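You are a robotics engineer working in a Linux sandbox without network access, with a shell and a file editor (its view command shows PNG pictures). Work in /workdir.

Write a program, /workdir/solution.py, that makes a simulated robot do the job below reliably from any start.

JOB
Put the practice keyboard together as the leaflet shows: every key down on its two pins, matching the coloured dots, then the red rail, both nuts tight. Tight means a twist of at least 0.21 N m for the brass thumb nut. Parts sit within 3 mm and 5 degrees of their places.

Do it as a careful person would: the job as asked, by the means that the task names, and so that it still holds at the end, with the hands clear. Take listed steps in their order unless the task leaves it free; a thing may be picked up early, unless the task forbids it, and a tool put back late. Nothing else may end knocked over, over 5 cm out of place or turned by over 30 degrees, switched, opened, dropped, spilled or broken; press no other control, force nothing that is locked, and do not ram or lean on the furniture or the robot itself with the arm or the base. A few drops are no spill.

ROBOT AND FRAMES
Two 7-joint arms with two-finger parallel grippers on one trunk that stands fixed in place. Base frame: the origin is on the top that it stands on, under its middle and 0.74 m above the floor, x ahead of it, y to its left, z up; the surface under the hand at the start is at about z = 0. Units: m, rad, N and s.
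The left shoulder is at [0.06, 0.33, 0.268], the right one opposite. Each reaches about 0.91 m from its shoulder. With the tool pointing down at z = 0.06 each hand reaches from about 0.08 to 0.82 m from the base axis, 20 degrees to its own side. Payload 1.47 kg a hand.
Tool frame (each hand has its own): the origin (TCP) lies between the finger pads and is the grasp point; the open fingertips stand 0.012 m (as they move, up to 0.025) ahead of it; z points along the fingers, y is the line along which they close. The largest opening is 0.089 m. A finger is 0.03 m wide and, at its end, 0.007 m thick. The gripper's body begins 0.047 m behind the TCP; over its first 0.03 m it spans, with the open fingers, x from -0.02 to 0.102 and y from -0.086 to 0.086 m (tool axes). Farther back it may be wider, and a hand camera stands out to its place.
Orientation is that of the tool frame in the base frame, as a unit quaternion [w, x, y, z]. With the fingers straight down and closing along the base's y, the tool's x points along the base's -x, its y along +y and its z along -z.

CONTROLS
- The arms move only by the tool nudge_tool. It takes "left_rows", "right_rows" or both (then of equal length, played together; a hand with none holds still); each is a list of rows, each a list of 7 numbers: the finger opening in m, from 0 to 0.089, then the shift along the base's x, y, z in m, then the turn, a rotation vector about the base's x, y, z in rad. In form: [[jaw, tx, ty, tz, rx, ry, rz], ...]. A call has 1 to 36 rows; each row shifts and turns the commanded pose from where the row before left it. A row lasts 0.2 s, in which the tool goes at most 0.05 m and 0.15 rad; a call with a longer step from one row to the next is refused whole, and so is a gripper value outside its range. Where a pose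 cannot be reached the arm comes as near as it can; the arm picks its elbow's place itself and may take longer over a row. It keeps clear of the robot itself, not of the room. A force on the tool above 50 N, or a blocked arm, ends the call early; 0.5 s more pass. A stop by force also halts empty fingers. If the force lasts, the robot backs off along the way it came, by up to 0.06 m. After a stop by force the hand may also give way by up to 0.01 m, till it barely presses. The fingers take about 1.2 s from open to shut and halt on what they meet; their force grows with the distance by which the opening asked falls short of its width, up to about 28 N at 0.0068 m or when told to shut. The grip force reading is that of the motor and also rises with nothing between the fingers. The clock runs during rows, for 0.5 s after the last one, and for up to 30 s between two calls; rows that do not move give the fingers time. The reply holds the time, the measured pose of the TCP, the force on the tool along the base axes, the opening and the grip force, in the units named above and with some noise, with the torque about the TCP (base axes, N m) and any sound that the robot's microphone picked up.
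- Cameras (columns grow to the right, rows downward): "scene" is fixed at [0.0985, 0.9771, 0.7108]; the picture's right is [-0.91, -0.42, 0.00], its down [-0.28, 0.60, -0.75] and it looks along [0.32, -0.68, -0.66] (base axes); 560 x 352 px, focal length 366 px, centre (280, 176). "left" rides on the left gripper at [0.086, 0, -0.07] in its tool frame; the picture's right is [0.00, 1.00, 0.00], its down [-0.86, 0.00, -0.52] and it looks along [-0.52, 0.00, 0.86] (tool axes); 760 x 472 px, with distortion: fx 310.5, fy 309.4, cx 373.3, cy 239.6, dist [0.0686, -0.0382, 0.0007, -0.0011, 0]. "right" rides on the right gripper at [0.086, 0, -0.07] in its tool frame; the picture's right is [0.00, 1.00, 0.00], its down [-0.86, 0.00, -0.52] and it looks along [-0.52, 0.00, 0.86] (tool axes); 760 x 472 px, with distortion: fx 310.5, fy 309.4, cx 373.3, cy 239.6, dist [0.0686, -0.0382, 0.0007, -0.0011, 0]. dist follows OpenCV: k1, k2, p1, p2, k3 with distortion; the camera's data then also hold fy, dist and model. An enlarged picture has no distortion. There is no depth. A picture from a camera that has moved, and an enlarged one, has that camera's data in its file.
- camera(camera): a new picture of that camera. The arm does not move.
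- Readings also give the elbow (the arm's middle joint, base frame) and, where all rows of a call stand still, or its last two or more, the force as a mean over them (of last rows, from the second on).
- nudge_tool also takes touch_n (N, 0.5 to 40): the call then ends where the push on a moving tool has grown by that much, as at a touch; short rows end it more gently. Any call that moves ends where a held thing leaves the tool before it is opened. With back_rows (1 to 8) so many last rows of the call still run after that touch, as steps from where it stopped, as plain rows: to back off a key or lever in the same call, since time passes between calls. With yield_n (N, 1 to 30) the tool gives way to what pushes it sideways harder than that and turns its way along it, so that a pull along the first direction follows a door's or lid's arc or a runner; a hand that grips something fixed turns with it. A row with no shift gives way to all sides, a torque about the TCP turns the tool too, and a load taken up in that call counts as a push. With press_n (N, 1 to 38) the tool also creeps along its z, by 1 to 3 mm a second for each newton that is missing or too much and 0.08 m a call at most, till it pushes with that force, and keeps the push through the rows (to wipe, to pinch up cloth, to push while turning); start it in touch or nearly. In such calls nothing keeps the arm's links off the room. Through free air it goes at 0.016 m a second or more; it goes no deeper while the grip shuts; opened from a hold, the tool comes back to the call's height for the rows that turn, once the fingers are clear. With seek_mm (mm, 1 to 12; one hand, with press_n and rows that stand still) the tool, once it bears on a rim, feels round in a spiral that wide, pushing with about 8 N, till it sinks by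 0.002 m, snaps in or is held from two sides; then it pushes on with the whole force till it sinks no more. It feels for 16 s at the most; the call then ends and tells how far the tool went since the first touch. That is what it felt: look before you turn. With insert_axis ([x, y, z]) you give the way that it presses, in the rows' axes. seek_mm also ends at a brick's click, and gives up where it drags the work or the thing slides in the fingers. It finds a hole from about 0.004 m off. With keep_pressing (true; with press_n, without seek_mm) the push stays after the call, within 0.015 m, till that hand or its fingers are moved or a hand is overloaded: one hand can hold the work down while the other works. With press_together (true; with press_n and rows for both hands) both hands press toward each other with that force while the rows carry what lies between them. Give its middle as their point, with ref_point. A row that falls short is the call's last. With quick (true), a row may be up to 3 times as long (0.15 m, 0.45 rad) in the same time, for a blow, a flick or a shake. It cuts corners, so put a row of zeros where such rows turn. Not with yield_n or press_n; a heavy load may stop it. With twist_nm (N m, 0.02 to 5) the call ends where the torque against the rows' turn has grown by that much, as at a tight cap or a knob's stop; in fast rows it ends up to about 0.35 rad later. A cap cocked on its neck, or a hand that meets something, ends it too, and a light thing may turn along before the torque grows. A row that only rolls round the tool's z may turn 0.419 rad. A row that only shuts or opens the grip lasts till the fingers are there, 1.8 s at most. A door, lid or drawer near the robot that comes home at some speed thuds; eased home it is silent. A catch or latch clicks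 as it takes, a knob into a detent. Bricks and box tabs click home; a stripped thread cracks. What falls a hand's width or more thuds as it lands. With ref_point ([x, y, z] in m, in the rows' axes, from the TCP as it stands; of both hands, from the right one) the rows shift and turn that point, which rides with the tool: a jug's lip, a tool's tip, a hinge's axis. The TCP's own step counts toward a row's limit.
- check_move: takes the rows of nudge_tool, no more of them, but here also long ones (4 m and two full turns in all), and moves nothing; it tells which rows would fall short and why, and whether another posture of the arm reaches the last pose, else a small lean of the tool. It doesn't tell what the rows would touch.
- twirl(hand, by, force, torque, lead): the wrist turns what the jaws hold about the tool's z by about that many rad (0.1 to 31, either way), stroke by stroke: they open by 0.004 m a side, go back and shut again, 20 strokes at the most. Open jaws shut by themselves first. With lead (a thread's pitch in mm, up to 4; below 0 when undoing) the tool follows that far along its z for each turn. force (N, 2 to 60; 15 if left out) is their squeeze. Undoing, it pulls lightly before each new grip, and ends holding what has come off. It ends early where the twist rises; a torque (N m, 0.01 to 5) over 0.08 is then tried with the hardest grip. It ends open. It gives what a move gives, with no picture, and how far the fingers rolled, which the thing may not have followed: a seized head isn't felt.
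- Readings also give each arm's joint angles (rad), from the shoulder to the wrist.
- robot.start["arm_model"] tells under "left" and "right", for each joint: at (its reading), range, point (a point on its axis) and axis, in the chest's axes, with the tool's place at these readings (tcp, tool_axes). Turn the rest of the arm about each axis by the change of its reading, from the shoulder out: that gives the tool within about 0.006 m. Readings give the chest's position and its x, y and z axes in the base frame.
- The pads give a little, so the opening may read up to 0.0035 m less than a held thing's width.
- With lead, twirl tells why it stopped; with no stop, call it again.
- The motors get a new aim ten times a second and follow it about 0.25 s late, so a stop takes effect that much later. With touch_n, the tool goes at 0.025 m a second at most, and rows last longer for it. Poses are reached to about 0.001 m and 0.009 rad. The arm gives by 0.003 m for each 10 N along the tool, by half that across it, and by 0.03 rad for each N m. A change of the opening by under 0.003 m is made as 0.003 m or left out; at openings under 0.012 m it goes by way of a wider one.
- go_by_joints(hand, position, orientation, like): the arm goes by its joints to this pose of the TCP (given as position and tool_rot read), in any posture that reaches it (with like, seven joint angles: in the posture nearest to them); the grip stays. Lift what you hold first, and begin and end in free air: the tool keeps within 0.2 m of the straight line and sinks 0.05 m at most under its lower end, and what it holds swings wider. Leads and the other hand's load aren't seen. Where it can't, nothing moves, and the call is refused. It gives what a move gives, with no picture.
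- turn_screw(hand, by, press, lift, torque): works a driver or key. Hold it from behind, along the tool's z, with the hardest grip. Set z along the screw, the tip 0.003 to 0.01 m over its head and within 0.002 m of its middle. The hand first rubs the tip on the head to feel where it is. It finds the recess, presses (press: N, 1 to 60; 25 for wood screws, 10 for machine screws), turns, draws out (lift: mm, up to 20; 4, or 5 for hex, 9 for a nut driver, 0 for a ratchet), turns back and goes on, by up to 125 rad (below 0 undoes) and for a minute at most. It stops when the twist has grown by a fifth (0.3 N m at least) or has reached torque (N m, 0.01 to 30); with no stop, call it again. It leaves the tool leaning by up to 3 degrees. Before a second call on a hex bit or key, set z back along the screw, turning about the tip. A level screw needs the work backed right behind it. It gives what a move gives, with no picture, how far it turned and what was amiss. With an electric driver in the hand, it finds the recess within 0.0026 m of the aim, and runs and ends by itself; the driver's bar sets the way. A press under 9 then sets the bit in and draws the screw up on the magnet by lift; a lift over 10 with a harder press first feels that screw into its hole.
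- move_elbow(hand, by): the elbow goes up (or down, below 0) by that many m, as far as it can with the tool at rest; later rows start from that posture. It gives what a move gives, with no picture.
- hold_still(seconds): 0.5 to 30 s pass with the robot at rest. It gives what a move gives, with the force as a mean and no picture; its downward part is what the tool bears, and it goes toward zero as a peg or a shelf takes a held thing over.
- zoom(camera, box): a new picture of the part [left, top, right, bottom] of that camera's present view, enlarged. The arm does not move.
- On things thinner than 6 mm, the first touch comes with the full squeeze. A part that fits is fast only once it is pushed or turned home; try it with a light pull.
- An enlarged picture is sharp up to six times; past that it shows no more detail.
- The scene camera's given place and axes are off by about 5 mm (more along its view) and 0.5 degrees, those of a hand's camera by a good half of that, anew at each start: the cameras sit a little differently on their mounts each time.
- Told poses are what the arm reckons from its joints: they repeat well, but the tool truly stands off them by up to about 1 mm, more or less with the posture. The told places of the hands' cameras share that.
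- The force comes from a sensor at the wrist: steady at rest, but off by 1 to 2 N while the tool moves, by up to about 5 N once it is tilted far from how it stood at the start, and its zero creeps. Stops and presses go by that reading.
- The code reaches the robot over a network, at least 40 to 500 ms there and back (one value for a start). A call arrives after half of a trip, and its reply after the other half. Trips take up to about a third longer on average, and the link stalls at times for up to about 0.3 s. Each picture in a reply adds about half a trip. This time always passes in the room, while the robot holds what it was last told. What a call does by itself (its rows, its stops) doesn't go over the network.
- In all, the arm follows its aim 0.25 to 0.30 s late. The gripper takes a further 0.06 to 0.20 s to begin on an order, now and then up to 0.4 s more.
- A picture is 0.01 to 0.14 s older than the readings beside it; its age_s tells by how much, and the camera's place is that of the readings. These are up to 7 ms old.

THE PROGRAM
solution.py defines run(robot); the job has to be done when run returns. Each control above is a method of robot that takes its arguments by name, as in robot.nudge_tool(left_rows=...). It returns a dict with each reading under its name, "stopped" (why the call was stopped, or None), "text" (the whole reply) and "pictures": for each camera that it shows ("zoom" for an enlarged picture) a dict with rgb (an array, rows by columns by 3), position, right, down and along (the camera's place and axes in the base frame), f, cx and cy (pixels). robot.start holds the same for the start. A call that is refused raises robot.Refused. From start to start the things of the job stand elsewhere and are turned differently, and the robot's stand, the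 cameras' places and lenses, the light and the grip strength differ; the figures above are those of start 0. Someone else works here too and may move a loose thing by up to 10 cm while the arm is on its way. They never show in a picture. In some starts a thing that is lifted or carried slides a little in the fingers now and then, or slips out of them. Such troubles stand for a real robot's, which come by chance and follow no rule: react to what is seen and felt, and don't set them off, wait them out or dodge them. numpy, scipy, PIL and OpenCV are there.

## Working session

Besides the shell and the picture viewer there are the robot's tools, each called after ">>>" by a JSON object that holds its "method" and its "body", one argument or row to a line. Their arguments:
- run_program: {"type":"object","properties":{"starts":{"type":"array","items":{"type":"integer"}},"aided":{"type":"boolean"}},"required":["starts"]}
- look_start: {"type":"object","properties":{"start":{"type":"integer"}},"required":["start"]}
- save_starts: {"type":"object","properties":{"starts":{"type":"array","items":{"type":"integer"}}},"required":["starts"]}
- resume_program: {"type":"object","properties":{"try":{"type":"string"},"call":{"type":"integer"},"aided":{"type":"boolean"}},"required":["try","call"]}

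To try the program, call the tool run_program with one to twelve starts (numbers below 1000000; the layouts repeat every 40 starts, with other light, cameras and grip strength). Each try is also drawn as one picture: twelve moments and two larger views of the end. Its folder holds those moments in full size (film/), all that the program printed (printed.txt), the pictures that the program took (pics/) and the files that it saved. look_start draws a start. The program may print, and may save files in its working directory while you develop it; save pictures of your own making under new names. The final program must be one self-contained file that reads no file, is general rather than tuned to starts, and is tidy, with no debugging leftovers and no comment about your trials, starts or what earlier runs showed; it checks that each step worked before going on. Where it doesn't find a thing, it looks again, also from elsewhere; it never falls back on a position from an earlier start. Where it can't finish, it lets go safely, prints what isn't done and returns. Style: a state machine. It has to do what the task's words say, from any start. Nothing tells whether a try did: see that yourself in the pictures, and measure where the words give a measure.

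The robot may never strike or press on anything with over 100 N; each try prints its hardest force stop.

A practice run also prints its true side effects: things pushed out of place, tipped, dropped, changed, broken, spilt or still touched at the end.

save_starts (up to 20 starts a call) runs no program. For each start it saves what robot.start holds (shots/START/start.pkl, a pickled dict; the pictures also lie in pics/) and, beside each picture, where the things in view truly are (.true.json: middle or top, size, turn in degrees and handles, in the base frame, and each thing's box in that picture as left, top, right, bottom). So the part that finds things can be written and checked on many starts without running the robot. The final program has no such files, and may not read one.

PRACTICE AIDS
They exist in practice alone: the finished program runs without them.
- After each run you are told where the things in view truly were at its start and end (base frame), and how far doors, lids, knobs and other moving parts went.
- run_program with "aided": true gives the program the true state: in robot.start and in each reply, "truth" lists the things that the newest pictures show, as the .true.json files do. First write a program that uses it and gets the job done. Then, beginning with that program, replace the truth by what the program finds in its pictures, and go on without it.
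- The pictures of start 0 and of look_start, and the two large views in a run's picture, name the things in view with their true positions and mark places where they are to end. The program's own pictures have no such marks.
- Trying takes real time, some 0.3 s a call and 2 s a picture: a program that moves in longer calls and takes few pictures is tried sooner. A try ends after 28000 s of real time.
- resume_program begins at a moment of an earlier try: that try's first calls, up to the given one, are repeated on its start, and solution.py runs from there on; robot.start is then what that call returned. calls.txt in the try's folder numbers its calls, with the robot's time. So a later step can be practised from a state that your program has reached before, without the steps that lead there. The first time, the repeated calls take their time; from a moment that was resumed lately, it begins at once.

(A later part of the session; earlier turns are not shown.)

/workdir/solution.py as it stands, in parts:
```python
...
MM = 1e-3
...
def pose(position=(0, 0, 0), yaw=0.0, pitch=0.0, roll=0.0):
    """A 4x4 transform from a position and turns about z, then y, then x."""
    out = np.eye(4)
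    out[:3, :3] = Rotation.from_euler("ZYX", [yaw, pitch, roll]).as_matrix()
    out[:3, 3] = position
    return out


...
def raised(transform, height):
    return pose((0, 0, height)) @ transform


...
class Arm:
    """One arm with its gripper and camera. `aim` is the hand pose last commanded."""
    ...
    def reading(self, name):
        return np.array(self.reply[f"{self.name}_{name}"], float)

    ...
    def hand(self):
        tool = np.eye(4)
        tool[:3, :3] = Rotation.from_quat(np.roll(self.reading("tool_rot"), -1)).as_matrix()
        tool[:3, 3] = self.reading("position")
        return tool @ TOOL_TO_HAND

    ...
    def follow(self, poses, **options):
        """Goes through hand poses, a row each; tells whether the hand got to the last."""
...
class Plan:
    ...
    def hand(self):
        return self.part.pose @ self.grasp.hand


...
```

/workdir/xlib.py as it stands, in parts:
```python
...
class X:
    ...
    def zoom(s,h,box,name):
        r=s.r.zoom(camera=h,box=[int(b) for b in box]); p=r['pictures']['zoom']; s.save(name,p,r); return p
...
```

```bash
cd /workdir; cat src/c_vision.py; sed -n 1,110p src/b_shapes.py
```

```text
# ---------------------------------------------------------------- seeing

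def colour_features(rgb):
    rgb = rgb + 4
    return np.stack([rgb.mean(-1), np.log(rgb[..., 0] / rgb[..., 1]), np.log(rgb[..., 1] / rgb[..., 2])], -1)


def likeness(features, material, glare=False):
    """1 for colours within a material's ranges, fading to 0 outside them. Glare makes it paler and brighter."""
    ranges = MATERIALS[material]
    if glare:
        (dark, bright), *tints = ranges
        ranges = [(dark, 1.5 * bright)] + [(min(low, 0.45 * low), max(high, 0.45 * high)) for low, high in tints]
    low, high = np.float32(ranges).T
    excess = np.maximum(np.maximum(low - features, features - high), 0)
    like = np.exp(-((excess / np.float32((18, 0.07, 0.07))) ** 2).sum(-1))
    return np.maximum(like, likeness(features, "glint")) if glare and material == "brass" else like


def hidden(points, eye, boxes):
    """Which points have one of the boxes between themselves and the eye."""
    out = np.zeros(len(points), bool)
    ray = eye - points
    ray[np.abs(ray) < 1e-9] = 1e-9
    for low, high in boxes:
        a, b = (low + 0.3 * MM - points) / ray, (high - 0.3 * MM - points) / ray
        enter, leave = np.minimum(a, b).max(1), np.maximum(a, b).min(1)
        out |= (enter < leave) & (leave > 0) & (enter < 1)
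    return out


class View:
    """One picture of a hand camera."""

    def __init__(self, picture, hand, opening, mount_error):
        self.hand = hand
        self.rgb = cv2.GaussianBlur(np.asarray(picture["rgb"], np.float32), (0, 0), 0.6)
        self.focal = np.array([picture["f"], picture.get("fy", picture["f"])], float)
        self.centre = np.array([picture["cx"], picture["cy"]], float)
        self.distortion = np.array(picture.get("dist", np.zeros(5)), float)
        self.told = np.eye(4)
        axes = np.array([picture["right"], picture["down"], picture["along"]], float).T
        self.told[:3, :3] = Rotation.from_matrix(axes).as_matrix()
        self.told[:3, 3] = picture["position"]
        self.camera = self.told @ twist(mount_error)
        self.clear = self._clear_of_fingers(opening)

    def pixels(self, points):
        """Where points, given in the camera's frame, lie in the picture."""
        depth = np.maximum(points[..., 2], 1e-3)
        x, y = np.clip(points[..., 0] / depth, -1.7, 1.7), np.clip(points[..., 1] / depth, -1.1, 1.1)
        k1, k2, p1, p2, k3 = self.distortion
        r2 = np.minimum(x * x + y * y, 2.6)
        gain = 1 + r2 * (k1 + r2 * (k2 + r2 * k3))
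        bent = np.stack([x * gain + 2 * p1 * x * y + p2 * (r2 + 2 * x * x),
                         y * gain + p1 * (r2 + 2 * y * y) + 2 * p2 * x * y], -1)
        return bent * self.focal + self.centre

    def _clear_of_fingers(self, opening):
        clear = np.ones(self.rgb.shape[:2], np.uint8)
        to_camera = inverse(self.camera) @ self.hand
        inner, tip = opening / 2 / MM, -fingertip(opening) / MM
        finger = grid((-17, 17), (inner + 0.5, inner + 10), tip - 2) + grid((-17, 17), (inner + 0.5, inner + 18), 25)
        link = grid((-19, 19), (inner + 2, inner + 25), 12) + grid((-19, 19), (min(inner + 2, 22), 62), 50)
        for side, corners in itertools.product((1, -1), (finger, link)):
            outline = self.pixels(apply(to_camera, np.array(corners) * (MM, side * MM, MM)))
            cv2.fillConvexPoly(clear, cv2.convexHull(outline.astype(np.int32)), 0)
        clear[:3], clear[-3:], clear[:, :3], clear[:, -3:] = 0, 0, 0, 0
        return clear.astype(bool)

    def cells(self, pixels):
        rows, columns = self.clear.shape
        return (np.clip(np.rint(pixels[..., 1]).astype(int), 0, rows - 1),
                np.clip(np.rint(pixels[..., 0]).astype(int), 0, columns - 1))

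    def shows(self, pixels):
        return self.clear[self.cells(pixels)]

    def colours(self, pixels):
        where = [pixels[..., 1], pixels[..., 0]]
        return np.stack([ndimage.map_coordinates(self.rgb[..., k], where, order=1, mode="nearest") for k in range(3)], -1)

    @lru_cache(maxsize=16)
    def like(self, name, glare=False):
        """Each pixel's likeness to a material."""
        return likeness(colour_features(self.rgb), name, glare)

    def material(self, name, points, glare=False):
        """For points in the base frame: their likeness to a material, and whether they are in view."""
        cells = self.cells(self.pixels(apply(inverse(self.camera), points)))
        return self.like(name, glare)[cells], self.clear[cells]

    def shows_table(self, points):
        """For points on the table: whether the picture shows its bare top there, and whether they are in view."""
        cells, brightness = self.cells(self.pixels(apply(inverse(self.camera), points))), self.rgb.mean(-1)
        grey = (self.like("table")[cells] > 0.5) & self.clear[cells]
        return grey & (brightness[cells] < 1.3 * np.median(np.r_[brightness[cells][grey], 255])), self.clear[cells]


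class Remainder:
    """What a picture shows beyond the known scenery, which is given as rows of a point and a material."""

    def __init__(self, view, scenery):
        self.view = view
        points = apply(inverse(view.camera), scenery[:, :3])
        far_first = np.argsort(-points[:, 2])
        coarse = tuple(index // 4 for index in view.cells(view.pixels(points[far_first])))
        drawn = np.full((*np.array(view.clear.shape) // 4 + 1, 2), (9, MATERIAL_NAMES.index("any")), np.float32)
        drawn[coarse] = np.c_[points[:, 2], scenery[:, 3]][far_first]
        gap, nearest = ndimage.distance_transform_edt(drawn[..., 0] == 9, return_indices=True)
        drawn[gap < 2] = drawn[tuple(nearest)][gap < 2]
        depth, material = drawn[tuple(np.indices(view.clear.shape) // 4)].transpose(2, 0, 1)
        self.depth = ndimage.maximum_filter(depth, 5)

        # White and black are told from the grey table by how they stand out from it.
        brightness, grey = view.rgb.mean(-1), view.like("table")
        table = ((material == MATERIAL_NAMES.index("table")) & (grey > 0.5) & view.clear)[::8, ::8]
        level = np.where(table, brightness[::8, ::8], np.median(np.r_[brightness[::8, ::8][table], 255]))
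        contrast = brightness / cv2.resize(ndimage.median_filter(level, 11), brightness.shape[::-1])
        light, dark = np.clip((contrast - 1.08) / 0.14, 0, 1), np.clip((0.62 - contrast) / 0.14, 0, 1)
        self.likeness = {"table": grey * (1 - light) * (1 - dark), "white": view.like("white", True) * light,
                         "black": np.maximum(view.like("black"), grey * dark),
                         "brass": np.maximum(view.like("shaded brass"), view.like("glint")),
                         "rail": np.maximum(view.like("shaded rail"), 0.85 * view.like("rail", True))}
        self.explained = np.full(material.shape, 0.5, np.float32)
        for index in np.unique(material):
            there = ndimage.maximum_filter(material == index, 3)
            self.explained = np.maximum(self.explained, self.like(MATERIAL_NAMES[int(index)]) * there)
        self.likeness, self.gains = {name: like.astype(np.float16) for name, like in self.likeness.items()}, {}

    def like(self, name):
        if name in self.likeness:
            return self.likeness[name]
        return np.maximum(self.view.like(name), 0.7 * self.view.like(name, True))

    def gain(self, index, points):
        """For points: how much better a material suits their pixels than the scenery does, and whether they show."""
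        points = apply(inverse(self.view.camera), points)
        cells = self.view.cells(self.view.pixels(points))
        shown = self.view.clear[cells] & (points[..., 2] < self.depth[cells] + 0.008)
        if index not in self.gains:
            self.gains[index] = (self.like(MATERIAL_NAMES[index]) - self.explained).astype(np.float16)
        return self.gains[index][cells].astype(float) * shown, shown


def edge_candidates(view, shape, relative, reach, screens):
    """Looks across a shape's outlines for colour steps.

    `relative` takes the shape into the camera's frame; `screens` are (shape, pose in the
    camera's frame) of things that may hide it. Returns the visible rim rows, their pixels
    and outward directions, and for each the three best steps' offsets and strengths.
    """
    rim, eye = shape.rim, inverse(relative)[:3, 3]
    rim = rim[(unit(eye - rim[:, :3]) * rim[:, 6:9]).sum(1) > 0.1]
    rim = rim[~hidden(rim[:, :3], eye, shape.boxes)]
    for screen, where in screens:
        to_screen = inverse(where)
        rim = rim[~hidden(apply(to_screen @ relative, rim[:, :3]), to_screen[:3, 3], screen.boxes)]
    points = apply(relative, rim[:, :3])
    at = view.pixels(points)
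    along = view.pixels(apply(relative, rim[:, :3] + MM * rim[:, 3:6])) - at
    inward = view.pixels(apply(relative, rim[:, :3] + MM * np.cross(rim[:, 6:9], rim[:, 3:6]))) - at
    across = unit(along)[:, ::-1] * (1, -1)
    depth = (inward * across).sum(1)
    across *= -np.sign(depth)[:, None]
    keep = view.shows(at) & view.shows(at + 2 * across) & (np.abs(depth) * rim[:, 10] / MM > 2.4)
    rim, at, along, across, points = rim[keep], at[keep], along[keep], across[keep], points[keep]
    if not len(rim):
        return rim, at, across, np.zeros((0, 3)), np.zeros((0, 3))

    limit = np.maximum(reach * view.focal[0] / points[:, 2], 1.5)
    offsets = np.arange(-int(2 * limit.max()) - 6, int(2 * limit.max()) + 7) / 2
    line = at[:, None] + offsets[:, None] * across[:, None]
    profile = np.mean([view.colours(line + shift * along[:, None]) for shift in (-0.6, 0, 0.6)], 0)
    step = np.linalg.norm(profile[:, 6:-2] - profile[:, 2:-6], axis=-1)
    level = (profile[:, 6:-2] + profile[:, 2:-6]).mean(-1) / 2 + 25
    inside = np.zeros_like(step)
    for index in np.unique(rim[:, 9]):
        rows = rim[:, 9] == index
        inside[rows] = likeness(colour_features(profile[rows, :-8]), MATERIAL_NAMES[int(index)], True)
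    before, here, after = step[:, :-2], step[:, 1:-1], step[:, 2:]
    place = offsets[5:-5] + 0.25 * (before - after) / np.minimum(before - 2 * here + after, -1e-6)
    strength = np.clip((here / level[:, 1:-1] - 0.06) / 0.3, 0, 1) * (0.1 + 0.9 * inside[:, 1:-1])
    strength *= (here >= before) & (here > after) & (np.abs(place) <= limit[:, None])
    best = np.argsort(-strength, 1)[:, :3]
    return rim, at, across, np.take_along_axis(place, best, 1), np.take_along_axis(strength, best, 1)


def align(views, shape, relatives, spread, reach, screens=()):
    """Finds the parameters that lay a shape's outlines on the pictures' edges.

    `relatives(parameters)` gives the shape's pose in each view's camera frame, and `spread`
    how far each parameter is expected to lie from zero. Blur and shadow may swell each
    material's outline a little. Returns the parameters and, for the points of the upper
    outlines that were in view, whether each met an edge and whether it runs crosswise.
    """
    size, materials = len(spread), np.unique(shape.rim[:, 9])
    spread = np.r_[spread, np.full(len(materials), 0.25 * MM)]
    values = np.zeros(len(spread))
    for window in (reach, 0.6 * reach, min(0.35 * reach, 1.5 * MM), 1.0 * MM):
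        values[size:] = 0
        now = relatives(values[:size])
        nudged = [relatives(values[:size] + 1e-5 * axis) for axis in np.eye(size)]
        found = []
        for k, view in enumerate(views):
            others = [(screen, inverse(view.camera) @ where) for screen, where in screens]
            rim, at, across, place, strength = edge_candidates(view, shape, now[k], window, others)
            slopes = [((view.pixels(apply(other[k], rim[:, :3])) - at) * across).sum(1) / 1e-5 for other in nudged]
            scale = view.focal[0] / apply(now[k], rim[:, :3])[:, 2]
            slopes += [scale * (rim[:, 9] == material) for material in materials]
            upper = rim[:, 6:9] @ (view.camera @ now[k])[2, :3] > 0.6
            found.append((np.array(slopes).T, place, strength, scale, upper, np.abs(rim[:, 3]) < 0.7))
        slopes, place, strength, scale, upper, crosswise = (np.concatenate(column) for column in zip(*found))
        if upper.sum() < 8:
            return values[:size], np.zeros(1, bool), np.ones(1, bool)
        change = np.zeros(len(spread))
        for narrowing in (0.7, 0.7, 0.55, 0.45, 0.35, 0.35):
            width = np.maximum(narrowing * window * scale, 0.55)[:, None]
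            miss = place - (slopes @ change)[:, None]
            vote = strength * np.exp(-0.5 * (miss / width) ** 2)
            vote /= vote.sum(1, keepdims=True) + 0.15
            vote *= np.where(upper, 1.0, 0.3)[:, None]
            normal = (slopes.T * vote.sum(1)) @ slopes + np.diag(spread ** -2.0)
            change = np.linalg.solve(normal, slopes.T @ (vote * place).sum(1) - values / spread ** 2)
        values = values + change
    near = np.abs(place - (slopes @ change)[:, None]) < np.maximum(0.45 * MM * scale, 0.9)[:, None]
    return values[:size], (near & (strength > 0.2)).any(1)[upper], crosswise[upper]


@dataclass(eq=False)
class Sighting:
    kind: str
    pose: np.ndarray
    share: float = 0.0      # of the outline points in view, those that met an edge
    ends: float = 0.0       # the same for the outlines that run crosswise
    count: int = 0          # outline points in view
    colour: float = 0.0     # how well the colours agree
    astray: bool = False    # toppled, or lying on something

    @property
    def merit(self):
        return self.share * self.colour * self.count

    @property
    def middle(self):
        return apply(self.pose, SHAPES[self.kind].middle)


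LYING = (0.01, 0.01, 0.0003, 0.002, 0.002, 0.08)    # spread of a thing flat on the table


def colour_match(view, shape, poses, least_shown, glare=False):
    """How well a shape's colour marks agree with the picture, for each of many poses."""
    score, shown, total = np.ones(len(poses)), 0, 0
    for points, material, expected in shape.marks:
        placed = np.einsum("nij,pj->npi", poses[:, :3, :3], points) + poses[:, None, :3, 3]
        like, seen = view.material(material, placed, glare and expected)
        agreement = (((like if expected else 1 - like) * seen).sum(1) + 0.07) / (seen.sum(1) + 0.1)
        score *= agreement if expected else 0.4 + 0.6 * agreement
        if expected:
            shown, total = shown + seen.sum(1), total + len(points)
    return score * (shown >= least_shown * total)


def refit(view, kind, guess, spread=LYING, reach=4 * MM, screens=(), glare=True):
    """Fits a part, starting from a guess of its pose in the base frame."""
    shape, start = SHAPES[kind], inverse(view.camera) @ guess
    values, met, crosswise = align([view], shape, lambda six: [start @ twist(six)], spread, reach, screens)
    fitted = guess @ twist(values)
    colour = colour_match(view, shape, fitted[None], 0.3, glare)[0]
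    return Sighting(kind, fitted, met.mean(), met[crosswise].sum() / max(crosswise.sum(), 1), len(met), colour)


def search(view, kind, guess, offsets, spread, screens=(), enough=0.8):
    """Fits a part from a guess, and from guesses beside it if that does not fit well."""
    best = refit(view, kind, guess, spread, screens=screens)
    if min(best.share, best.ends + 0.2) < enough:
        tries = [refit(view, kind, guess @ offset, spread, screens=screens) for offset in offsets]
        other = max(tries, key=lambda seen: (seen.share + seen.ends) * (seen.count > 0.6 * best.count))
        other = refit(view, kind, other.pose, spread, screens=screens)
        best = other if other.share + other.ends > best.share + best.ends + 0.2 else best
    return best


def rough_poses(view, kind, centre, radius, most):
    """The best few poses, by colour alone, of a part that lies within `radius` of `centre`."""
    shape = SHAPES[kind]
    marks = [(points, material) for points, material, expected in shape.marks if expected]
    points, material = marks[0]
    anchor = points.mean(0)
    steps = np.arange(-radius, radius, 2.5 * MM)
    cells = np.stack(np.meshgrid(centre[0] + steps, centre[1] + steps, anchor[2]), -1)[:, :, 0]
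    like, seen = view.material(material, cells)
    like = cv2.blur((like * seen).astype(np.float32), (3, 3))
    cells = cells[like > 0.62]
    yaws = np.arange(0, 2 * np.pi, 0.03) if kind != "nut" else np.zeros(1)
    turns = np.array([pose(yaw=yaw) @ pose(-anchor) for yaw in yaws])
    probes = [(p[k] - anchor, m) for p, m in marks[::-1] for k in (-1, 0, len(p) // 2)][:7]

    def sift(batch):
        cell, turn = (index.ravel() for index in np.meshgrid(batch, np.arange(len(yaws))))
        misses = np.zeros(len(cell))
        for offset, name in probes:
            like, seen = view.material(name, cells[cell] + (turns[:, :3, :3] @ offset)[turn])
            misses += np.where(seen, 1 - like, 0.3)
            cell, turn, misses = cell[misses < 1.3], turn[misses < 1.3], misses[misses < 1.3]
        return cell, turn, misses

    batches = np.array_split(np.arange(len(cells)), len(cells) // 1000 + 1)
    cell, turn, misses = (np.concatenate(column) for column in zip(*map(sift, batches)))
    best = np.argsort(misses)[:60000]
    poses = turns[turn[best]]
    if not len(poses):
        return []
    poses[:, :3, 3] += cells[cell[best]]
    scores, out = colour_match(view, shape, poses, 0.7), []
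    while len(out) < most and scores.max() > 0.3:
        out.append(poses[scores.argmax()])
        off = apply(inverse(out[-1]), poses[:, :3, 3])
        parallel = poses[:, :3, 0] @ out[-1][:3, 0] > 0.9
        scores[parallel & (np.abs(off[:, 0]) < 0.03) & (np.linalg.norm(off[:, 1:], axis=1) < 0.012)] = 0
    return out


def detect(view, kind, centre=None, radius=0.5):
    """All parts of one kind that the picture shows lying on the table, the surest first."""
    centre = view.camera[:2, 3] if centre is None else centre
    most = {"black": 14, "nut": 8}.get(kind, 4)
    out = []
    for guess in rough_poses(view, kind, centre, radius, most):
        seen = refit(view, kind, guess, reach=7 * MM, glare=False)
        out.append(refit(view, kind, flat(seen.pose), reach=3 * MM, glare=False))
    return sorted(out, key=lambda seen: -seen.merit)


def evidence(remainders, skin, poses, strictness=1.0):
    """For each of many poses: how much of a part's skin shows what nothing else explains, and how much could."""
    gained, possible = np.zeros(len(poses)), np.full(len(poses), 1e-6)
    for index in np.unique(skin[:, 6]):
        patch, turns = skin[skin[:, 6] == index], poses[:, :3, :3].transpose(0, 2, 1)
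        points, normals = patch[:, :3] @ turns + poses[:, None, :3, 3], patch[:, 3:6] @ turns
        for remainder in remainders:
            facing = np.maximum((unit(remainder.view.camera[:3, 3] - points) * normals).sum(-1), 0)
            gain, shown = remainder.gain(int(index), points)
            gained += (facing * np.maximum(gain, -strictness)).sum(1)
            possible += (facing * shown).sum(1) / 2
    return gained, possible


def find_anyhow(remainders, kind, points):
    """The pose, any way up and through some of these points, in which a part best explains some remainders.

    The sighting's colour is the share of the part that the pictures bear out, less if its
    surroundings look the same; its count is that area.
    """
    shape, chance = SHAPES[kind], np.random.default_rng(0)
    materials = shape.skin[:, 6].astype(int)
    main = np.flatnonzero(np.bincount(materials) > 0.08 * len(materials))
    gain, shown = np.sum([np.max([each.gain(index, points) for index in main], 0) for each in remainders], 0)
    points = points[gain > 0.2 * np.maximum(shown, 2)]
    if len(points) < 3:
        return Sighting(kind, np.eye(4))
    rarity = np.bincount(materials)[materials] ** -0.4     # small features tell most about the way it lies
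    skin = chance.permutation(shape.skin[np.searchsorted(np.cumsum(rarity), np.arange(0.5, 400) / 400 * rarity.sum())])
    skin[:, :3] -= shape.middle + 0.8 * MM * skin[:, 3:6]
    size = np.ptp(shape.corners, axis=0)

    def best_of(poses, strictness=1.0):
        return poses[evidence(remainders, skin, np.array(poses), strictness)[0].argmax()]

    def polish(best, scales, strictness=1.0):
        for scale in scales:
            steps = chance.normal(size=(160, 6)) * (chance.random((160, 6)) < 0.5) * scale
            poses = best @ twists(steps * (0.05 * size[0], 0.003, 0.003, 0.25, 0.006 / size[0], 0.006 / size[0]))
            lowest = (poses[:, 2, :3] @ skin[:, :3].T).min(1) + poses[:, 2, 3]
            poses[:, 2, 3] -= lowest * (lowest < 0.012)     # it rests on the table, unless it lies on something
            best = best_of(poses, strictness)
        return best

    a, b = points[chance.integers(len(points), size=(2, 8000))]
    x, y, z = (b - a).T
    angles = np.c_[np.arctan2(y, x), np.arctan2(-z, np.hypot(x, y)), chance.uniform(0, 2 * np.pi, len(a))]
    poses = twists(np.c_[a, Rotation.from_euler("ZYX", angles).as_rotvec()])
    scores, starts = evidence(remainders, skin[:60], poses, 0.1)[0], []
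    for _ in range(4):
        starts.append(poses[scores.argmax()])
        scores[np.linalg.norm(a - starts[-1][:3, 3], axis=1) < 0.04] = -np.inf
    axis = best_of([polish(start, (2, 2, 1.5, 1.5, 1), 0.2) for start in starts], 0.4)
    turned = [axis @ pose(yaw=yaw, roll=roll) for yaw, roll, _ in grid((0, np.pi), np.arange(4) * np.pi / 2, 0)]
    if kind == "nut":
        tilts = grid(np.arange(6) * np.pi / 3, (0.7, np.pi / 2), 0) + grid(0, (0, np.pi), 0)
        turned = [pose(axis[:3, 3], *angles) for angles in tilts]
    best = best_of([polish(start, (1.5, 1, 1, 0.7, 0.5, 0.3), 0.7) for start in turned])
    best = polish(best, (0.7, 0.5, 0.3, 0.2, 0.15))
    beside = [pose(apply(pose(yaw=heading(best)), offset)) @ best
              for offset in grid((-size[0] - 0.008, size[0] + 0.008), 0, 0) + grid(0, (-0.035, 0.035), 0)]
    gained, possible = evidence(remainders, skin, np.array([best, *beside]))
    share = (gained[0] - 1.5 * np.maximum(gained[1:], 0).mean()) / possible[0]
    area = gained[0] * len(shape.skin) / len(skin)
    if kind == "rail" and best[2, 2] < 0:
        best = best @ pose(roll=np.pi)
    if kind == "nut":
        best = pose(best[:3, 3], np.arctan2(best[1, 2], best[0, 2]), np.arccos(np.clip(best[2, 2], -1, 1)))
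    return Sighting(kind, best @ pose(-shape.middle), count=area, colour=share, astray=True)


def find_mount_error(views, frames):
    """How a camera truly sits on its hand, from the frame's pose as each of its views showed it.

    Returns that error, the frame's pose, and the share of its outlines that then fit.
    """
    shape = SHAPES["frame"]
    spread = np.array([0.003] * 3 + [0.006] * 3 + [0.01, 0.01, 0.0005, 0.001, 0.001, 0.03])
    points = shape.rim[::20, :3]
    shown = [view.pixels(apply(inverse(view.camera) @ frame, points)) for view, frame in zip(views, frames)]

    def relatives(values):
        return [inverse(view.told @ twist(values[:6])) @ flat(frames[0]) @ twist(values[6:]) for view in views]

    def misses(values):
        off = [(view.pixels(apply(relative, points)) - at)[view.shows(at)].ravel()
               for view, relative, at in zip(views, relatives(values), shown)]
        return np.concatenate([*off, values / spread])

    rough = least_squares(misses, np.zeros(12), x_scale=spread, loss="soft_l1").x
    change, met, _ = align(views, shape, lambda values: relatives(rough + values), spread, 3 * MM)
    values = rough + change
    return values[:6], flat(frames[0]) @ twist(values[6:]), met.mean()


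# ---------------------------------------------------------------- the parts' shapes

# Ranges of brightness, log(red / green) and log(green / blue).
MATERIALS = {
    "white": ((105, 300), (-0.06, 0.10), (-0.05, 0.17)),
    "wood": ((55, 300), (0.02, 0.30), (0.20, 0.72)),
    "brown": ((15, 170), (0.25, 0.7), (0.0, 0.7)),
    "black": ((0, 62), (-0.2, 0.2), (-0.2, 0.2)),
    "lead": ((15, 125), (-0.3, 0.12), (-0.3, 0.2)),
    "table": ((40, 300), (-0.16, 0.05), (-0.16, 0.10)),
    "brass": ((45, 240), (0.10, 0.45), (0.62, 2.2)),
    "shaded brass": ((30, 300), (0.0, 0.62), (0.6, 9)),
    "glint": ((190, 300), (-0.03, 0.2), (0.11, 9)),
    "rail": ((45, 200), (0.68, 1.5), (-0.05, 0.36)),
    "shaded rail": ((20, 200), (0.62, 2.5), (-0.1, 0.4)),
    "green felt": ((25, 190), (-1.1, -0.36), (0.18, 0.7)),
    "red felt": ((45, 200), (0.72, 1.7), (-0.15, 0.3)),
    "red": ((60, 200), (0.85, 1.9), (-0.1, 0.4)),
    "orange": ((80, 230), (0.30, 0.72), (0.75, 2.4)),
    "yellow": ((90, 240), (-0.05, 0.20), (0.95, 3.5)),
    "green": ((65, 210), (-1.4, -0.5), (0.55, 1.4)),
    "cyan": ((80, 240), (-2.5, -0.5), (-0.2, 0.15)),
    "blue": ((55, 210), (-0.8, -0.15), (-1.2, -0.5)),
    "purple": ((65, 230), (0.45, 1.2), (-1.4, -0.55)),
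    "pink": ((110, 250), (0.22, 0.58), (-0.34, -0.05)),
    "any": ((0, 300), (-9, 9), (-9, 9)),
}
MATERIAL_NAMES = list(MATERIALS)
UP = (0, 0, 1)


class Shape:
    """A rigid part, given in mm: outlines of its faces, colour marks and solid boxes."""

    def __init__(self):
        self.rim = np.zeros((0, 11))    # point, tangent, face normal, material, face breadth
        self.marks = []                 # (points on top, material, expected or not)
        self.boxes = []                 # (low corner, high corner)
        self.skin = np.zeros((0, 7))    # all over the boxes: point, normal, material
        self.corners = np.zeros((0, 3))     # a few points along the boxes' edges

    def _add_rim(self, points, tangents, normal, material, breadth):
        rows = np.zeros((len(points), 11))
        rows[:, :3], rows[:, 3:6], rows[:, 6:9] = points * MM, tangents, normal
        rows[:, 9], rows[:, 10] = MATERIAL_NAMES.index(material), breadth * MM
        self.rim = np.vstack([self.rim, rows])

    def face(self, corners, material, breadth, skip=()):
        """A flat face; its corners run anticlockwise as seen from outside."""
        corners = np.array(corners, float)
        following = np.roll(corners, -1, 0)
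        normal = unit(np.cross(corners, following).sum(0))
        for side, (a, b) in enumerate(zip(corners, following)):
            length = np.linalg.norm(b - a)
            if length < 3 or side in skip:
                continue
            count = int(max(3, length / 5))
            margin = min(0.35, 2.5 / length)
            share = np.linspace(margin, 1 - margin, count)[:, None]
            self._add_rim(a + share * (b - a), unit(b - a), normal, material, breadth)

    def top(self, x0, x1, y0, y1, z, material, skip=()):
        corners = [(x0, y0, z), (x1, y0, z), (x1, y1, z), (x0, y1, z)]
        self.face(corners, material, min(x1 - x0, y1 - y0), skip)

    def flank(self, x0, x1, y, z0, z1, side, material):
        """An upright face that looks along +y (side 1) or -y (side -1)."""
        corners = [(x0, y, z0), (x0, y, z1), (x1, y, z1), (x1, y, z0)]
        self.face(corners[::side], material, z1 - z0)

    def disc(self, x, y, z, radius, material, count=16):
        angle = np.arange(count) * 2 * np.pi / count
        ring = np.c_[np.cos(angle), np.sin(angle), 0 * angle]
        self._add_rim((x, y, z) + radius * ring, np.cross(UP, ring), UP, material, 2 * radius)

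    def mark(self, points, material, expected=True):
        self.marks.append((np.array(points, float) * MM, material, expected))

    def box(self, x0, x1, y0, y1, z0, z1, material):
        low, high = np.array([x0, y0, z0]) * MM, np.array([x1, y1, z1]) * MM
        self.boxes.append((low, high))
        self.corners = np.vstack([self.corners, np.array(grid(np.linspace(x0, x1, 5), (y0, y1), (z0, z1))) * MM])
        steps = [np.linspace(a, b, int((b - a) / 0.0025) + 2) for a, b in zip(low, high)]
        for axis, (end, way) in itertools.product(range(3), ((0, -1), (-1, 1))):
            points = grid(*(values[end] if k == axis else values for k, values in enumerate(steps)))
            rest = np.r_[way * np.eye(3)[axis], MATERIAL_NAMES.index(material)]
            self.skin = np.vstack([self.skin, np.c_[points, np.tile(rest, (len(points), 1))]])
        outside = self.skin[:, :3] + 0.5 * MM * self.skin[:, 3:6]
        self.skin = self.skin[~np.any([within(outside, *box) for box in self.boxes], 0)]

    def lathe(self, profile, material):
        """A round body, from the (radius, z) corners of its outline, from the bottom up."""
        for (r0, z0), (r1, z1) in zip(profile, profile[1:]):
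            length = np.hypot(r1 - r0, z1 - z0)
            shares = np.arange(0.5, round(length / 2)) / round(length / 2)
            for radius, z in zip(r0 + shares * (r1 - r0), z0 + shares * (z1 - z0)):
                count = int(radius * length / len(shares) * 1.25)
                rows = [MM * ring(radius, z, count), ring(z1 - z0, r0 - r1, count) / length]
                self.skin = np.vstack([self.skin, np.c_[np.hstack(rows), np.full(count, MATERIAL_NAMES.index(material))]])
            self.corners = np.vstack([self.corners, MM * ring(r1, z1)])

    def paint(self, x0, x1, y0, y1, z0, z1, material):
        chosen = within(self.skin[:, :3] / MM, (x0, y0, z0), (x1, y1, z1))
        self.skin[chosen, 6] = MATERIAL_NAMES.index(material)

    def roof(self, where):
        """Points all over the upper side of the shape at a pose."""
        return apply(where, self.skin[self.skin[:, 3:6] @ where[2, :3] > 0.3, :3])
```

```bash
cd /workdir; ls runs | tail -15; for s in 1 2 3 4 17 19 26 29 36; do echo "== $s"; awk '/^carry.*thumb nut/,0' runs/030_start$s/log.txt | grep -E "^(lower|tighten|recover|shift)|^    F|touch|fit nut|search nut" | grep -v "^    F.*GRASP" | head -0; grep -A4 "^lower.*thumb nut" runs/030_start$s/log.txt | grep -E "^lower|    F|search" | cut -c1-200 | awk '/^lower/{printf "%s %s %s %s %s | ",$3,$7,$8,$9,""} /    F/{print}' | head -12; done
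```

```text
029_start3
029_start5
029_start9
030_start1
030_start11
030_start17
030_start19
030_start2
030_start26
030_start29
030_start3
030_start36
030_start4
030_start5
030_start9
== 1
462 nut 1 left  |     F [ 0.2  0.8 -1.2] [-0.13  0.04  0.01] w 0.0268 held [0.8 0.4 -0.9 | -0 -0 -0] short 6.0 CARRY
470 nut 1 left  |     F [-0.1  0.4 -1.6] [-0.06  0.    0.  ] w 0.0268 held [1.0 1.0 -1.2 | -0 -2 -0] short 5.5 CARRY
478 nut 1 left  |     F [-0.1  0.2 -0.1] [-0.07  0.07 -0.01] w 0.0268 held [1.2 1.2 -1.5 | -0 -8 -0] short 0.4 TIGHTEN
614 nut 2 right  |     F [-1.  -0.3 -0.8] [-0.01 -0.17 -0.02] w 0.0276 held [0.6 -0.4 0.3 | -0 -3 -0] short 1.0 TIGHTEN
== 2
524 nut 1 right  |     F [0.9 0.5 0.7] [-0.02  0.02 -0.01] w 0.0277 held [-0.1 -0.6 0.4 | -0 1 0] short 1.1 TIGHTEN
618 nut 2 right  |     F [ 0.3 -0.1 -0.4] [0.02 0.03 0.  ] w 0.0281 held [0.5 -0.4 0.4 | 0 -2 0] short 6.5 CARRY
626 nut 2 right  |     F [ 0.9 -0.8  0. ] [-0.1   0.05 -0.01] w 0.0281 held [0.0 -0.4 0.7 | 0 -14 0] short 1.7 TIGHTEN
== 3
473 nut 1 left  |     F [ 0.   0.2 -0.5] [-0.02  0.   -0.03] w 0.028 held [0.3 0.5 -0.2 | -0 -3 -0] short 5.8 CARRY
481 nut 1 left  |     F [-2.9 -0.2  3.4] [-0.02  0.09 -0.02] w 0.028 held [0.6 0.8 -0.6 | -0 -5 -0] short 1.0 TIGHTEN
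619 nut 2 left  |     F [ 0.   0.1 -0.6] [ 0.07 -0.01 -0.01] w 0.0276 held [0.2 0.8 -0.2 | -0 -14 -0] short 2.0 TIGHTEN
== 4
426 nut 1 left  |     F [ 0.6 -0.4  0.8] [-0.03  0.14 -0.02] w 0.0264 held [1.3 0.3 -0.1 | -0 16 0] short -0.2 TIGHTEN
563 nut 2 left  |     F [ 0.5  0.5 -0.4] [-0.04  0.13 -0.01] w 0.0264 held [0.7 -0.3 -0.2 | -0 -9 0] short 4.5 CARRY
571 nut 2 left  |     F [-0.9  4.6  1.5] [-0.02  0.14  0.01] w 0.0264 held [1.1 -0.5 -0.3 | -0 -11 0] short 0.0 TIGHTEN
== 17
456 nut 1 right  |     F [-1.3 -0.1 -1.5] [ 0.03 -0.19  0.01] w 0.0267 held [-0.1 -0.2 -0.0 | -0 -2 -0] short 5.2 CARRY
464 nut 1 right  |     F [-1.1 -0.4 -1.6] [ 0.06 -0.17  0.02] w 0.0267 held [0.4 -0.4 0.2 | -0 1 -0] short 5.1 CARRY
472 nut 1 right  |     F [-1.  -0.3 -1.9] [ 0.06 -0.15  0.01] w 0.0267 held [0.1 -0.1 0.1 | -0 -1 -0] short 5.5 CARRY
480 nut 1 right  |     F [-1.2 -0.5 -1.7] [ 0.08 -0.18  0.02] w 0.0267 held [0.4 0.1 0.1 | -0 -1 -0] short 5.1 CARRY
488 nut 1 right  |     F [-1.3 -0.6 -1.7] [ 0.11 -0.2   0.02] w 0.0267 held [0.2 -0.4 0.5 | -0 -1 -0] short 5.8 SHIFT
513 nut 1 right  |     F [-2.4 -0.7  0.1] [ 0.07 -0.17  0.02] w 0.0267 held [1.0 -1.2 0.4 | 0 -3 0] short 0.6 TIGHTEN
636 nut 2 right  |     F [-4.4 -0.7 -1.3] [-0.03 -0.07  0.02] w 0.028 held [0.2 0.0 0.0 | 0 4 0] short 4.0 TIGHTEN
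== 19
440 nut 1 right  |     F [ 0.2  0.1 -1.5] [-0.01  0.04  0.03] w 0.0268 held [-0.1 -0.3 -0.4 | -0 -8 0] short 5.4 CARRY
448 nut 1 right  |     F [ 0.8  0.1 -1.4] [0.   0.12 0.01] w 0.0268 held [-0.7 -0.4 -0.8 | 0 -3 -0] short 4.9 CARRY
456 nut 1 right  |     F [ 0.5  0.2 -1.6] [-0.04  0.08  0.01] w 0.0268 held [-0.9 -0.3 -1.0 | -0 -5 0] short 4.0 CARRY
464 nut 1 right  |     F [ 0.3  0.1 -1.7] [-0.02  0.05  0.01] w 0.0268 held [-0.8 -0.5 -0.9 | -0 1 0] short 5.8 CARRY
472 nut 1 right  |     F [ 0.   0.2 -1.5] [-0.02  0.01  0.02] w 0.0268 held [-1.4 -0.5 -1.1 | -0 8 0] short 5.8 SHIFT
507 nut 1 right  |     F [-0.3 -0.8 -0.5] [-0.1   0.06  0.  ] w 0.0276 held [0.1 -0.4 -0.1 | 0 4 -0] short 1.2 TIGHTEN
601 nut 2 right  |     F [-0.7  0.6 -0.7] [-0.06  0.05  0.02] w 0.0268 held [-0.3 0.4 -0.8 | -0 -5 -0] short 0.7 TIGHTEN
== 26
506 nut 1 left  |     F [-0.4 -0.1 -1. ] [-0.01 -0.05 -0.01] w 0.0265 held [-0.2 0.0 0.5 | -0 -12 -0] short 4.4 CARRY
514 nut 1 left  |     F [-0.6 -0.5 -0.5] [-0.03 -0.06 -0.02] w 0.0265 held [-0.6 -0.3 0.4 | 0 -15 -0] short 0.1 TIGHTEN
722 nut 2 right  |     F [-3.  -0.7  2. ] [-0.03  0.05 -0.01] w 0.0272 held [-0.1 -0.9 0.0 | -0 -7 0] short 1.1 TIGHTEN
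== 29
513 nut 1 left  |     F [ 0.7 -0.9  0.3] [ 0.09  0.15 -0.01] w 0.0269 held [1.0 0.7 0.2 | -0 -1 -0] short 0.8 TIGHTEN
650 nut 2 left  |     F [ 0.5 -0.5  0.5] [0.18 0.19 0.  ] w 0.028 held [0.9 0.1 -0.2 | -0 6 0] short 1.5 TIGHTEN
== 36
510 nut 1 left  |     F [-0.4 -0.9  0.2] [-0.06 -0.03  0.03] w 0.0268 held [0.1 0.6 -0.8 | -0 -17 -0] short 0.7 TIGHTEN
674 nut 2 left  |     F [-0.3 -0.4 -0.1] [ 0.05 -0.02  0.03] w 0.0268 held [0.8 0.1 -0.5 | 0 -28 -0] short 1.3 TIGHTEN
```

```bash
cd /workdir; awk '/^locate.*thumb nut 1/,0' runs/030_start17/log.txt | cut -c1-230 | head -70
```

```text
locate call 427 t 888.8 thumb nut 1 right elbow z 0.4889 [ 1.  -0.8 -1.   2.7 -0.3  0.9 -1.2]
    p119 detect nut [159.6 -284.9 -0.0 | -0 -0 0] 1.00 44 0.98 ; [165.1 -276.0 -0.0 | 0 -0 0] 0.59 44 0.44
    p120 detect nut [98.1 -209.3 0.0 | 0 0 -0] 0.91 44 0.97 ; [159.1 -285.3 -0.0 | 0 -0 0] 0.93 44 0.65 ; [284.5 -179.9 -0.0 | 0 0 -0] 0.57 44 0.25
    plan nut right cost 1.43 open 0.0394 w 0.0274 along 0.000 q 0 left 0 [ 100. -204.   32.] [-113.  -15.    0.] SHIFT
grasp call 432 t 898.6 thumb nut 1 right elbow z 0.512 [ 1.3 -0.8  0.1  2.3  0.1  1.6 -0.1]
    F [-0.9  0.2  0.1] [-0.02 -0.11  0.05] w 0.028 held [0.0 0.0 0.0 | 0 0 0]  SHIFT
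shift call 436 t 915.0 thumb nut 1 right elbow z 0.371 [ 2.1 -1.3 -1.3  3.1 -1.1  1.4  0.8]
    p121 search nut [0.6 -0.0 0.0 | -0 4 0] sh 1.00 e 1.00 n 35 col 0.40
    F [-1.8 -0.2 -0.5] [ 0.05 -0.22  0.  ] w 0.034 held   CHOOSE
choose call 442 t 930.5 thumb nut 1 right elbow z 0.2971 [ 1.5 -1.5 -1.4  2.4 -1.2  1.8  0.8]
    plan nut right cost 0.52 open 0.0394 w 0.0274 along 0.000 q 0 left 0 [ 360. -380.   30.] [-136.    0.    0.] 
locate call 443 t 932.2 thumb nut 1 right elbow z 0.3348 [ 1.5 -1.4 -1.2  2.3 -1.   1.9  0.8]
      ~ joints [ 0.4 -0.6 -0.1  2.2 -0.   1.6 -0.1]
    p122 detect nut [360.1 -379.7 0.0 | -0 -0 -0] 1.00 44 0.97
    plan nut right cost 0.52 open 0.0394 w 0.0274 along 0.000 q 0 left 0 [ 360. -380.   30.] [-135.    0.    0.] 
grasp call 448 t 944.1 thumb nut 1 right elbow z 0.503 [ 0.3 -0.8 -0.7  2.8 -0.3  0.8 -0.8]
    p123 fit nut [0.1 -0.8 -0.0 | 0 -0 0] sh 0.95 e 0.95 n 44 col 0.98
    F [-0.9 -0.1 -0.7] [ 0.05 -0.17  0.02] w 0.0267 held [0.0 0.0 0.0 | 0 0 0]  CARRY
carry call 453 t 959.6 thumb nut 1 right elbow z 0.5641 [ 0.5 -0.1 -0.7  2.8 -0.2  0.4 -0.8]
    p124 search nut [-0.5 -0.3 0.1 | 0 4 -0] sh 0.97 e 1.00 n 33 col 0.97
    p124 search dots [-0.2 0.4 -0.1 | 0 -0 1] sh 0.95 e 0.94 n 78 col 0.47
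    p124 fit frame [-0.0 0.0 -0.1 | 0 -0 0] sh 0.93 e 1.00 n 81 col 0.47
    F [-2.2 -1.  -2.8] [ 0.27 -0.3  -0.11] w 0.0267 held [-0.5 -0.3 0.1 | 0 4 -0]  LOWER
lower call 456 t 963.7 thumb nut 1 right elbow z 0.5372 [ 1.  -0.6 -0.8  2.7  0.   0.8 -1.3]
    p125 search nut [0.8 0.0 -0.2 | -0 -5 -0] sh 0.97 e 1.00 n 32 col 0.97
      ! 459 nudge_tool stopped in row 24 (right hand): the force on the tool changed by as much as was asked [] [ 0.5  -0.1   0.11]
    p126 search nut [-0.4 0.1 0.1 | -0 -2 -0] sh 0.88 e 0.93 n 32 col 0.97
    F [-1.3 -0.1 -1.5] [ 0.03 -0.19  0.01] w 0.0267 held [-0.1 -0.2 -0.0 | -0 -2 -0] short 5.2 CARRY
carry call 461 t 974.8 thumb nut 1 right elbow z 0.5389 [ 1.2  0.3 -0.7  2.1  0.2  0.9 -1.3]
    p127 search nut [0.1 -0.4 0.3 | 0 9 -0] sh 0.94 e 0.87 n 32 col 0.97
    p127 search dots [-0.0 -0.1 0.1 | -0 0 -0] sh 0.92 e 0.93 n 65 col 0.33
    p127 fit frame [0.0 -0.0 0.1 | 0 0 -0] sh 0.92 e 0.93 n 65 col 0.33
    F [-2.3 -1.  -2.8] [ 0.29 -0.31 -0.12] w 0.0267 held [0.0 -0.6 0.3 | 0 7 -0]  LOWER
lower call 464 t 977.8 thumb nut 1 right elbow z 0.5401 [ 1.1 -0.5 -0.8  2.7  0.   0.7 -1.2]
    p128 search nut [0.1 0.3 -0.1 | -0 -7 -0] sh 0.94 e 1.00 n 32 col 0.97
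      ! 467 nudge_tool stopped in row 24 (right hand): the force on the tool changed by as much as was asked [] [ 0.5  -0.1   0.11]
    p129 search nut [0.3 -0.1 0.1 | -0 2 -0] sh 0.88 e 0.93 n 32 col 0.97
    F [-1.1 -0.4 -1.6] [ 0.06 -0.17  0.02] w 0.0267 held [0.4 -0.4 0.2 | -0 1 -0] short 5.1 CARRY
carry call 469 t 989.9 thumb nut 1 right elbow z 0.5361 [ 1.3  0.3 -0.8  2.1  0.3  0.9 -1.3]
    p130 search nut [-0.1 0.1 -0.1 | 0 -1 -0] sh 0.97 e 0.93 n 32 col 0.97
    p130 search dots [0.2 0.0 -0.0 | 0 -0 1] sh 0.90 e 0.86 n 91 col 0.66
    p130 fit frame [-0.0 -0.0 -0.0 | 0 -0 -0] sh 0.86 e 0.86 n 95 col 0.66
    F [-2.4 -1.  -2.8] [ 0.29 -0.33 -0.13] w 0.0267 held [0.3 -0.3 0.0 | -0 1 -0]  LOWER
lower call 472 t 993.0 thumb nut 1 right elbow z 0.5221 [ 1.  -0.6 -0.9  2.7 -0.1  0.8 -1.3]
    p131 search nut [-0.1 0.4 -0.2 | -0 1 0] sh 0.94 e 0.93 n 32 col 0.97
      ! 475 nudge_tool stopped in row 24 (right hand): the force on the tool changed by as much as was asked [] [ 0.5  -0.1   0.11]
    p132 search nut [-0.1 -0.1 0.2 | -0 -3 -0] sh 0.88 e 1.00 n 32 col 0.97
    F [-1.  -0.3 -1.9] [ 0.06 -0.15  0.01] w 0.0267 held [0.1 -0.1 0.1 | -0 -1 -0] short 5.5 CARRY
carry call 477 t 1003.9 thumb nut 1 right elbow z 0.5339 [ 1.3  0.3 -0.9  2.1  0.3  0.9 -1.3]
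    p133 search nut [0.3 -0.4 0.3 | 0 7 -0] sh 1.00 e 1.00 n 33 col 0.97
    p133 search dots [-0.0 -0.2 0.1 | -0 0 -1] sh 0.92 e 0.89 n 84 col 0.65
    p133 fit frame [0.0 -0.0 0.1 | -0 0 -0] sh 0.86 e 0.89 n 88 col 0.65
    F [-2.3 -1.  -3. ] [ 0.3  -0.32 -0.12] w 0.0267 held [0.4 -0.5 0.3 | 0 6 -0]  LOWER
lower call 480 t 1006.9 thumb nut 1 right elbow z 0.518 [ 1.1 -0.7 -0.9  2.7 -0.2  0.8 -1.2]
    p134 search nut [-0.3 -0.1 0.3 | -0 -2 -0] sh 0.94 e 1.00 n 32 col 0.97
      ! 483 nudge_tool stopped in row 19 (right hand): the force on the tool changed by as much as was asked [] [ 0.5  -0.1   0.11]
    p135 search nut [0.3 0.7 -0.5 | -0 -5 -0] sh 0.97 e 1.00 n 32 col 0.97
    F [-1.2 -0.5 -1.7] [ 0.08 -0.18  0.02] w 0.0267 held [0.4 0.1 0.1 | -0 -1 -0] short 5.1 CARRY
carry call 485 t 1016.9 thumb nut 1 right elbow z 0.5279 [ 1.4  0.4 -1.   2.1  0.4  0.9 -1.4]
    p136 search nut [-0.2 -0.3 0.2 | 0 4 -0] sh 0.94 e 0.93 n 32 col 0.97
    p136 search dots [-0.1 -0.0 0.0 | 0 0 0] sh 0.94 e 0.93 n 65 col 0.33
    p136 fit frame [0.0 -0.0 0.0 | 0 0 -0] sh 0.94 e 0.93 n 65 col 0.33
    F [-2.1 -0.9 -2.9] [ 0.28 -0.29 -0.11] w 0.0267 held [0.3 -0.3 0.3 | -0 3 -0]  LOWER
lower call 488 t 1019.8 thumb nut 1 right elbow z 0.5209 [ 1.3 -0.6 -1.   2.6 -0.2  0.7 -1.1]
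    p137 search nut [0.1 0.3 -0.2 | -0 -0 0] sh 0.94 e 0.93 n 32 col 0.97
      ! 491 nudge_tool stopped in row 19 (right hand): the force on the tool changed by as much as was asked [] [ 0.5  -0.1   0.11]
    p138 search nut [-0.1 -0.4 0.4 | -0 -3 -0] sh 0.97 e 1.00 n 32 col 0.97
    F [-1.3 -0.6 -1.7] [ 0.11 -0.2   0.02] w 0.0267 held [0.2 -0.4 0.5 | -0 -1 -0] short 5.8 SHIFT
shift call 493 t 1029.5 thumb nut 1 right elbow z 0.522 [ 1.5  0.4 -1.1  2.   0.5  0.9 -1.4]
    p139 search nut [0.0 0.1 -0.1 | 0 6 -0] sh 0.94 e 1.00 n 32 col 0.97
```

```bash
cd /workdir; sed -n 452,462p runs/030_start17/calls.txt | cut -c1-200; for s in 1 2 3 4 5 17 19 26 29 36; do echo "== $s"; grep -A5 "^lower.*red rail" runs/030_start$s/log.txt | grep -E "^lower|    F|!" | cut -c1-200 | awk '/^lower/{printf "%s %s | ",$3,$8} /!/{printf "row %s ",$7} /    F/{print}' | head -12; done; grep -n "STUD\|CHEEK_Z =" src/b_shapes.py
```

```text
452 957.8 s nudge_tool
453 959.6 s nudge_tool
454 961.2 s nudge_tool
455 963.7 s nudge_tool
456 964.0 s camera
457 966.4 s nudge_tool
458 966.8 s camera
459 972.6 s nudge_tool
460 972.9 s camera
461 974.8 s nudge_tool
462 976.0 s nudge_tool
== 1
397 left | row 9     F [-0.1  0.7 -1.4] [-0.13 -0.02  0.  ] w 0.022 held [1.2 -0.6 -4.2 | -0 67 -0] short 26.5 CARRY
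406 left | row 29     F [ 0.1  0.5 -1.2] [-0.08  0.    0.01] w 0.022 held [0.6 -0.9 -6.0 | -0 107 -0] short 24.9 CARRY
414 left |     F [ 0.  -2.4  0.2] [-0.22  0.02  0.01] w 0.022 held [-2.3 -0.9 -5.6 | -0 89 -0] short 0.1 RELEASE
== 2
390 right | row 7     F [ 0.   0.3 -0.5] [-0.06 -0.01  0.  ] w 0.0221 held [-1.1 -0.2 -3.5 | 0 17 -0] short 20.1 CARRY
399 right | row 11     F [ 0.2  2.  -1.1] [-0.15 -0.03 -0.04] w 0.0221 held [-2.2 0.0 -3.0 | 0 40 -0] short 4.3 RELEASE
== 3
427 left |     F [ 0.2  0.  -0.1] [-0.02  0.04 -0.02] w 0.022 held [2.5 -0.9 -0.8 | -0 2 0] short -0.1 RELEASE
== 4
404 left |     F [0.1 0.2 0.1] [ 0.01  0.03 -0.02] w 0.022 held [-0.1 -0.7 -1.6 | -0 4 -0] short -0.5 RELEASE
== 5
== 17
416 right |     F [-1.   0.1 -1.3] [-0.01 -0.14  0.01] w 0.022 held [0.1 0.4 -0.8 | 0 -3 -0] short 0.5 RELEASE
== 19
420 right |     F [ 1.2 -2.1 -1. ] [-0.07  0.07 -0.02] w 0.022 held [1.0 -0.4 -0.3 | -0 4 -0] short -0.3 RELEASE
== 26
402 left |     F [-0.6  0.8  0.3] [-0.24 -0.08 -0.02] w 0.022 held [-0.8 -1.2 -0.9 | 0 -4 0] short 0.7 RELEASE
== 29
474 left |     F [ 0.5 -0.3 -0.3] [ 0.03  0.09 -0.01] w 0.0221 held [-1.9 -0.5 -0.1 | 0 -22 -0] short 0.3 RELEASE
== 36
473 left |     F [-0.2  0.4 -0.9] [-0.05 -0.02  0.01] w 0.022 held [-0.1 -0.1 -0.3 | -0 -8 0] short 0.2 CARRY
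482 left | 487 left |     F [ 0.5 -3.   0.3] [-0.12  0.03  0.03] w 0.022 held [0.6 -0.2 -12.7 | 0 -147 -0] short 0.2 RELEASE
138:FELT_Z, FRONT_TIP_Z, PIN_TIP_Z, CHEEK_Z = 30.0, 38.7, 61.5, 57.0
141:STUD_X, STUD_Y, STUD_TIP_Z = 82.0, 105.0, 83.0
167:    for y in (-STUD_Y, STUD_Y):
168:        shape.box(STUD_X - 3, STUD_X + 3, y - 3, y + 3, CHEEK_Z, STUD_TIP_Z, "any")
232:        shape.disc(side * STUD_Y, 0, 14, 3.7, "any")
235:    for x in (-STUD_Y, STUD_Y):
```

```bash
cd /workdir; cat > x_map.py <<'EOF'

np.set_printoptions(suppress=True,linewidth=200,precision=1)
def run(robot):
    a=Arm.__new__(Arm); a.robot=robot; a.name='right'; a.side=-1; a.jaw=0.0
    a.reply=robot.hold_still(seconds=0.5); a.aim=a.hand; a.mount_error=np.zeros(6)
    h0=a.hand.copy(); print(h0[:3,3]*1e3, a.opening, a.reading('force'))
    robot.zoom(camera='right',box=[300,200,460,330])
    # hover is 14 mm above goal
    for dy in np.arange(-1.5,1.6,0.75):
        row=[]
        for dx in np.arange(-1.5,1.6,0.75):
            up=pose((dx*MM,dy*MM,-3*MM))@h0
            a.follow([pose((0,-3*MM,0))@up,pose((-3*MM,0,0))@up,up,up])
            p0=(a.hand[:3,3]-h0[:3,3])*1e3; f0=a.reading('force')
            a.follow([raised(up,-z*MM) for z in np.arange(0.75,8.3,0.75)],touch_n=4)
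            p=(a.hand[:3,3]-h0[:3,3])*1e3+(0,0,14)
            print(dx,dy,'from',p0[:2],'to',p,'F',a.reading('force')-f0,'stop' if a.reply['stopped'] else '')
            a.follow([raised(a.aim,0.004),raised(a.aim,0.008)])
EOF
python3 dev.py x_map.py; tail -3 solution.py
```

```text
            p=(a.hand[:3,3]-h0[:3,3])*1e3+(0,0,14)
            print(dx,dy,'from',p0[:2],'to',p,'F',a.reading('force')-f0,'stop' if a.reply['stopped'] else '')
            a.follow([raised(a.aim,0.004),raised(a.aim,0.008)])
```

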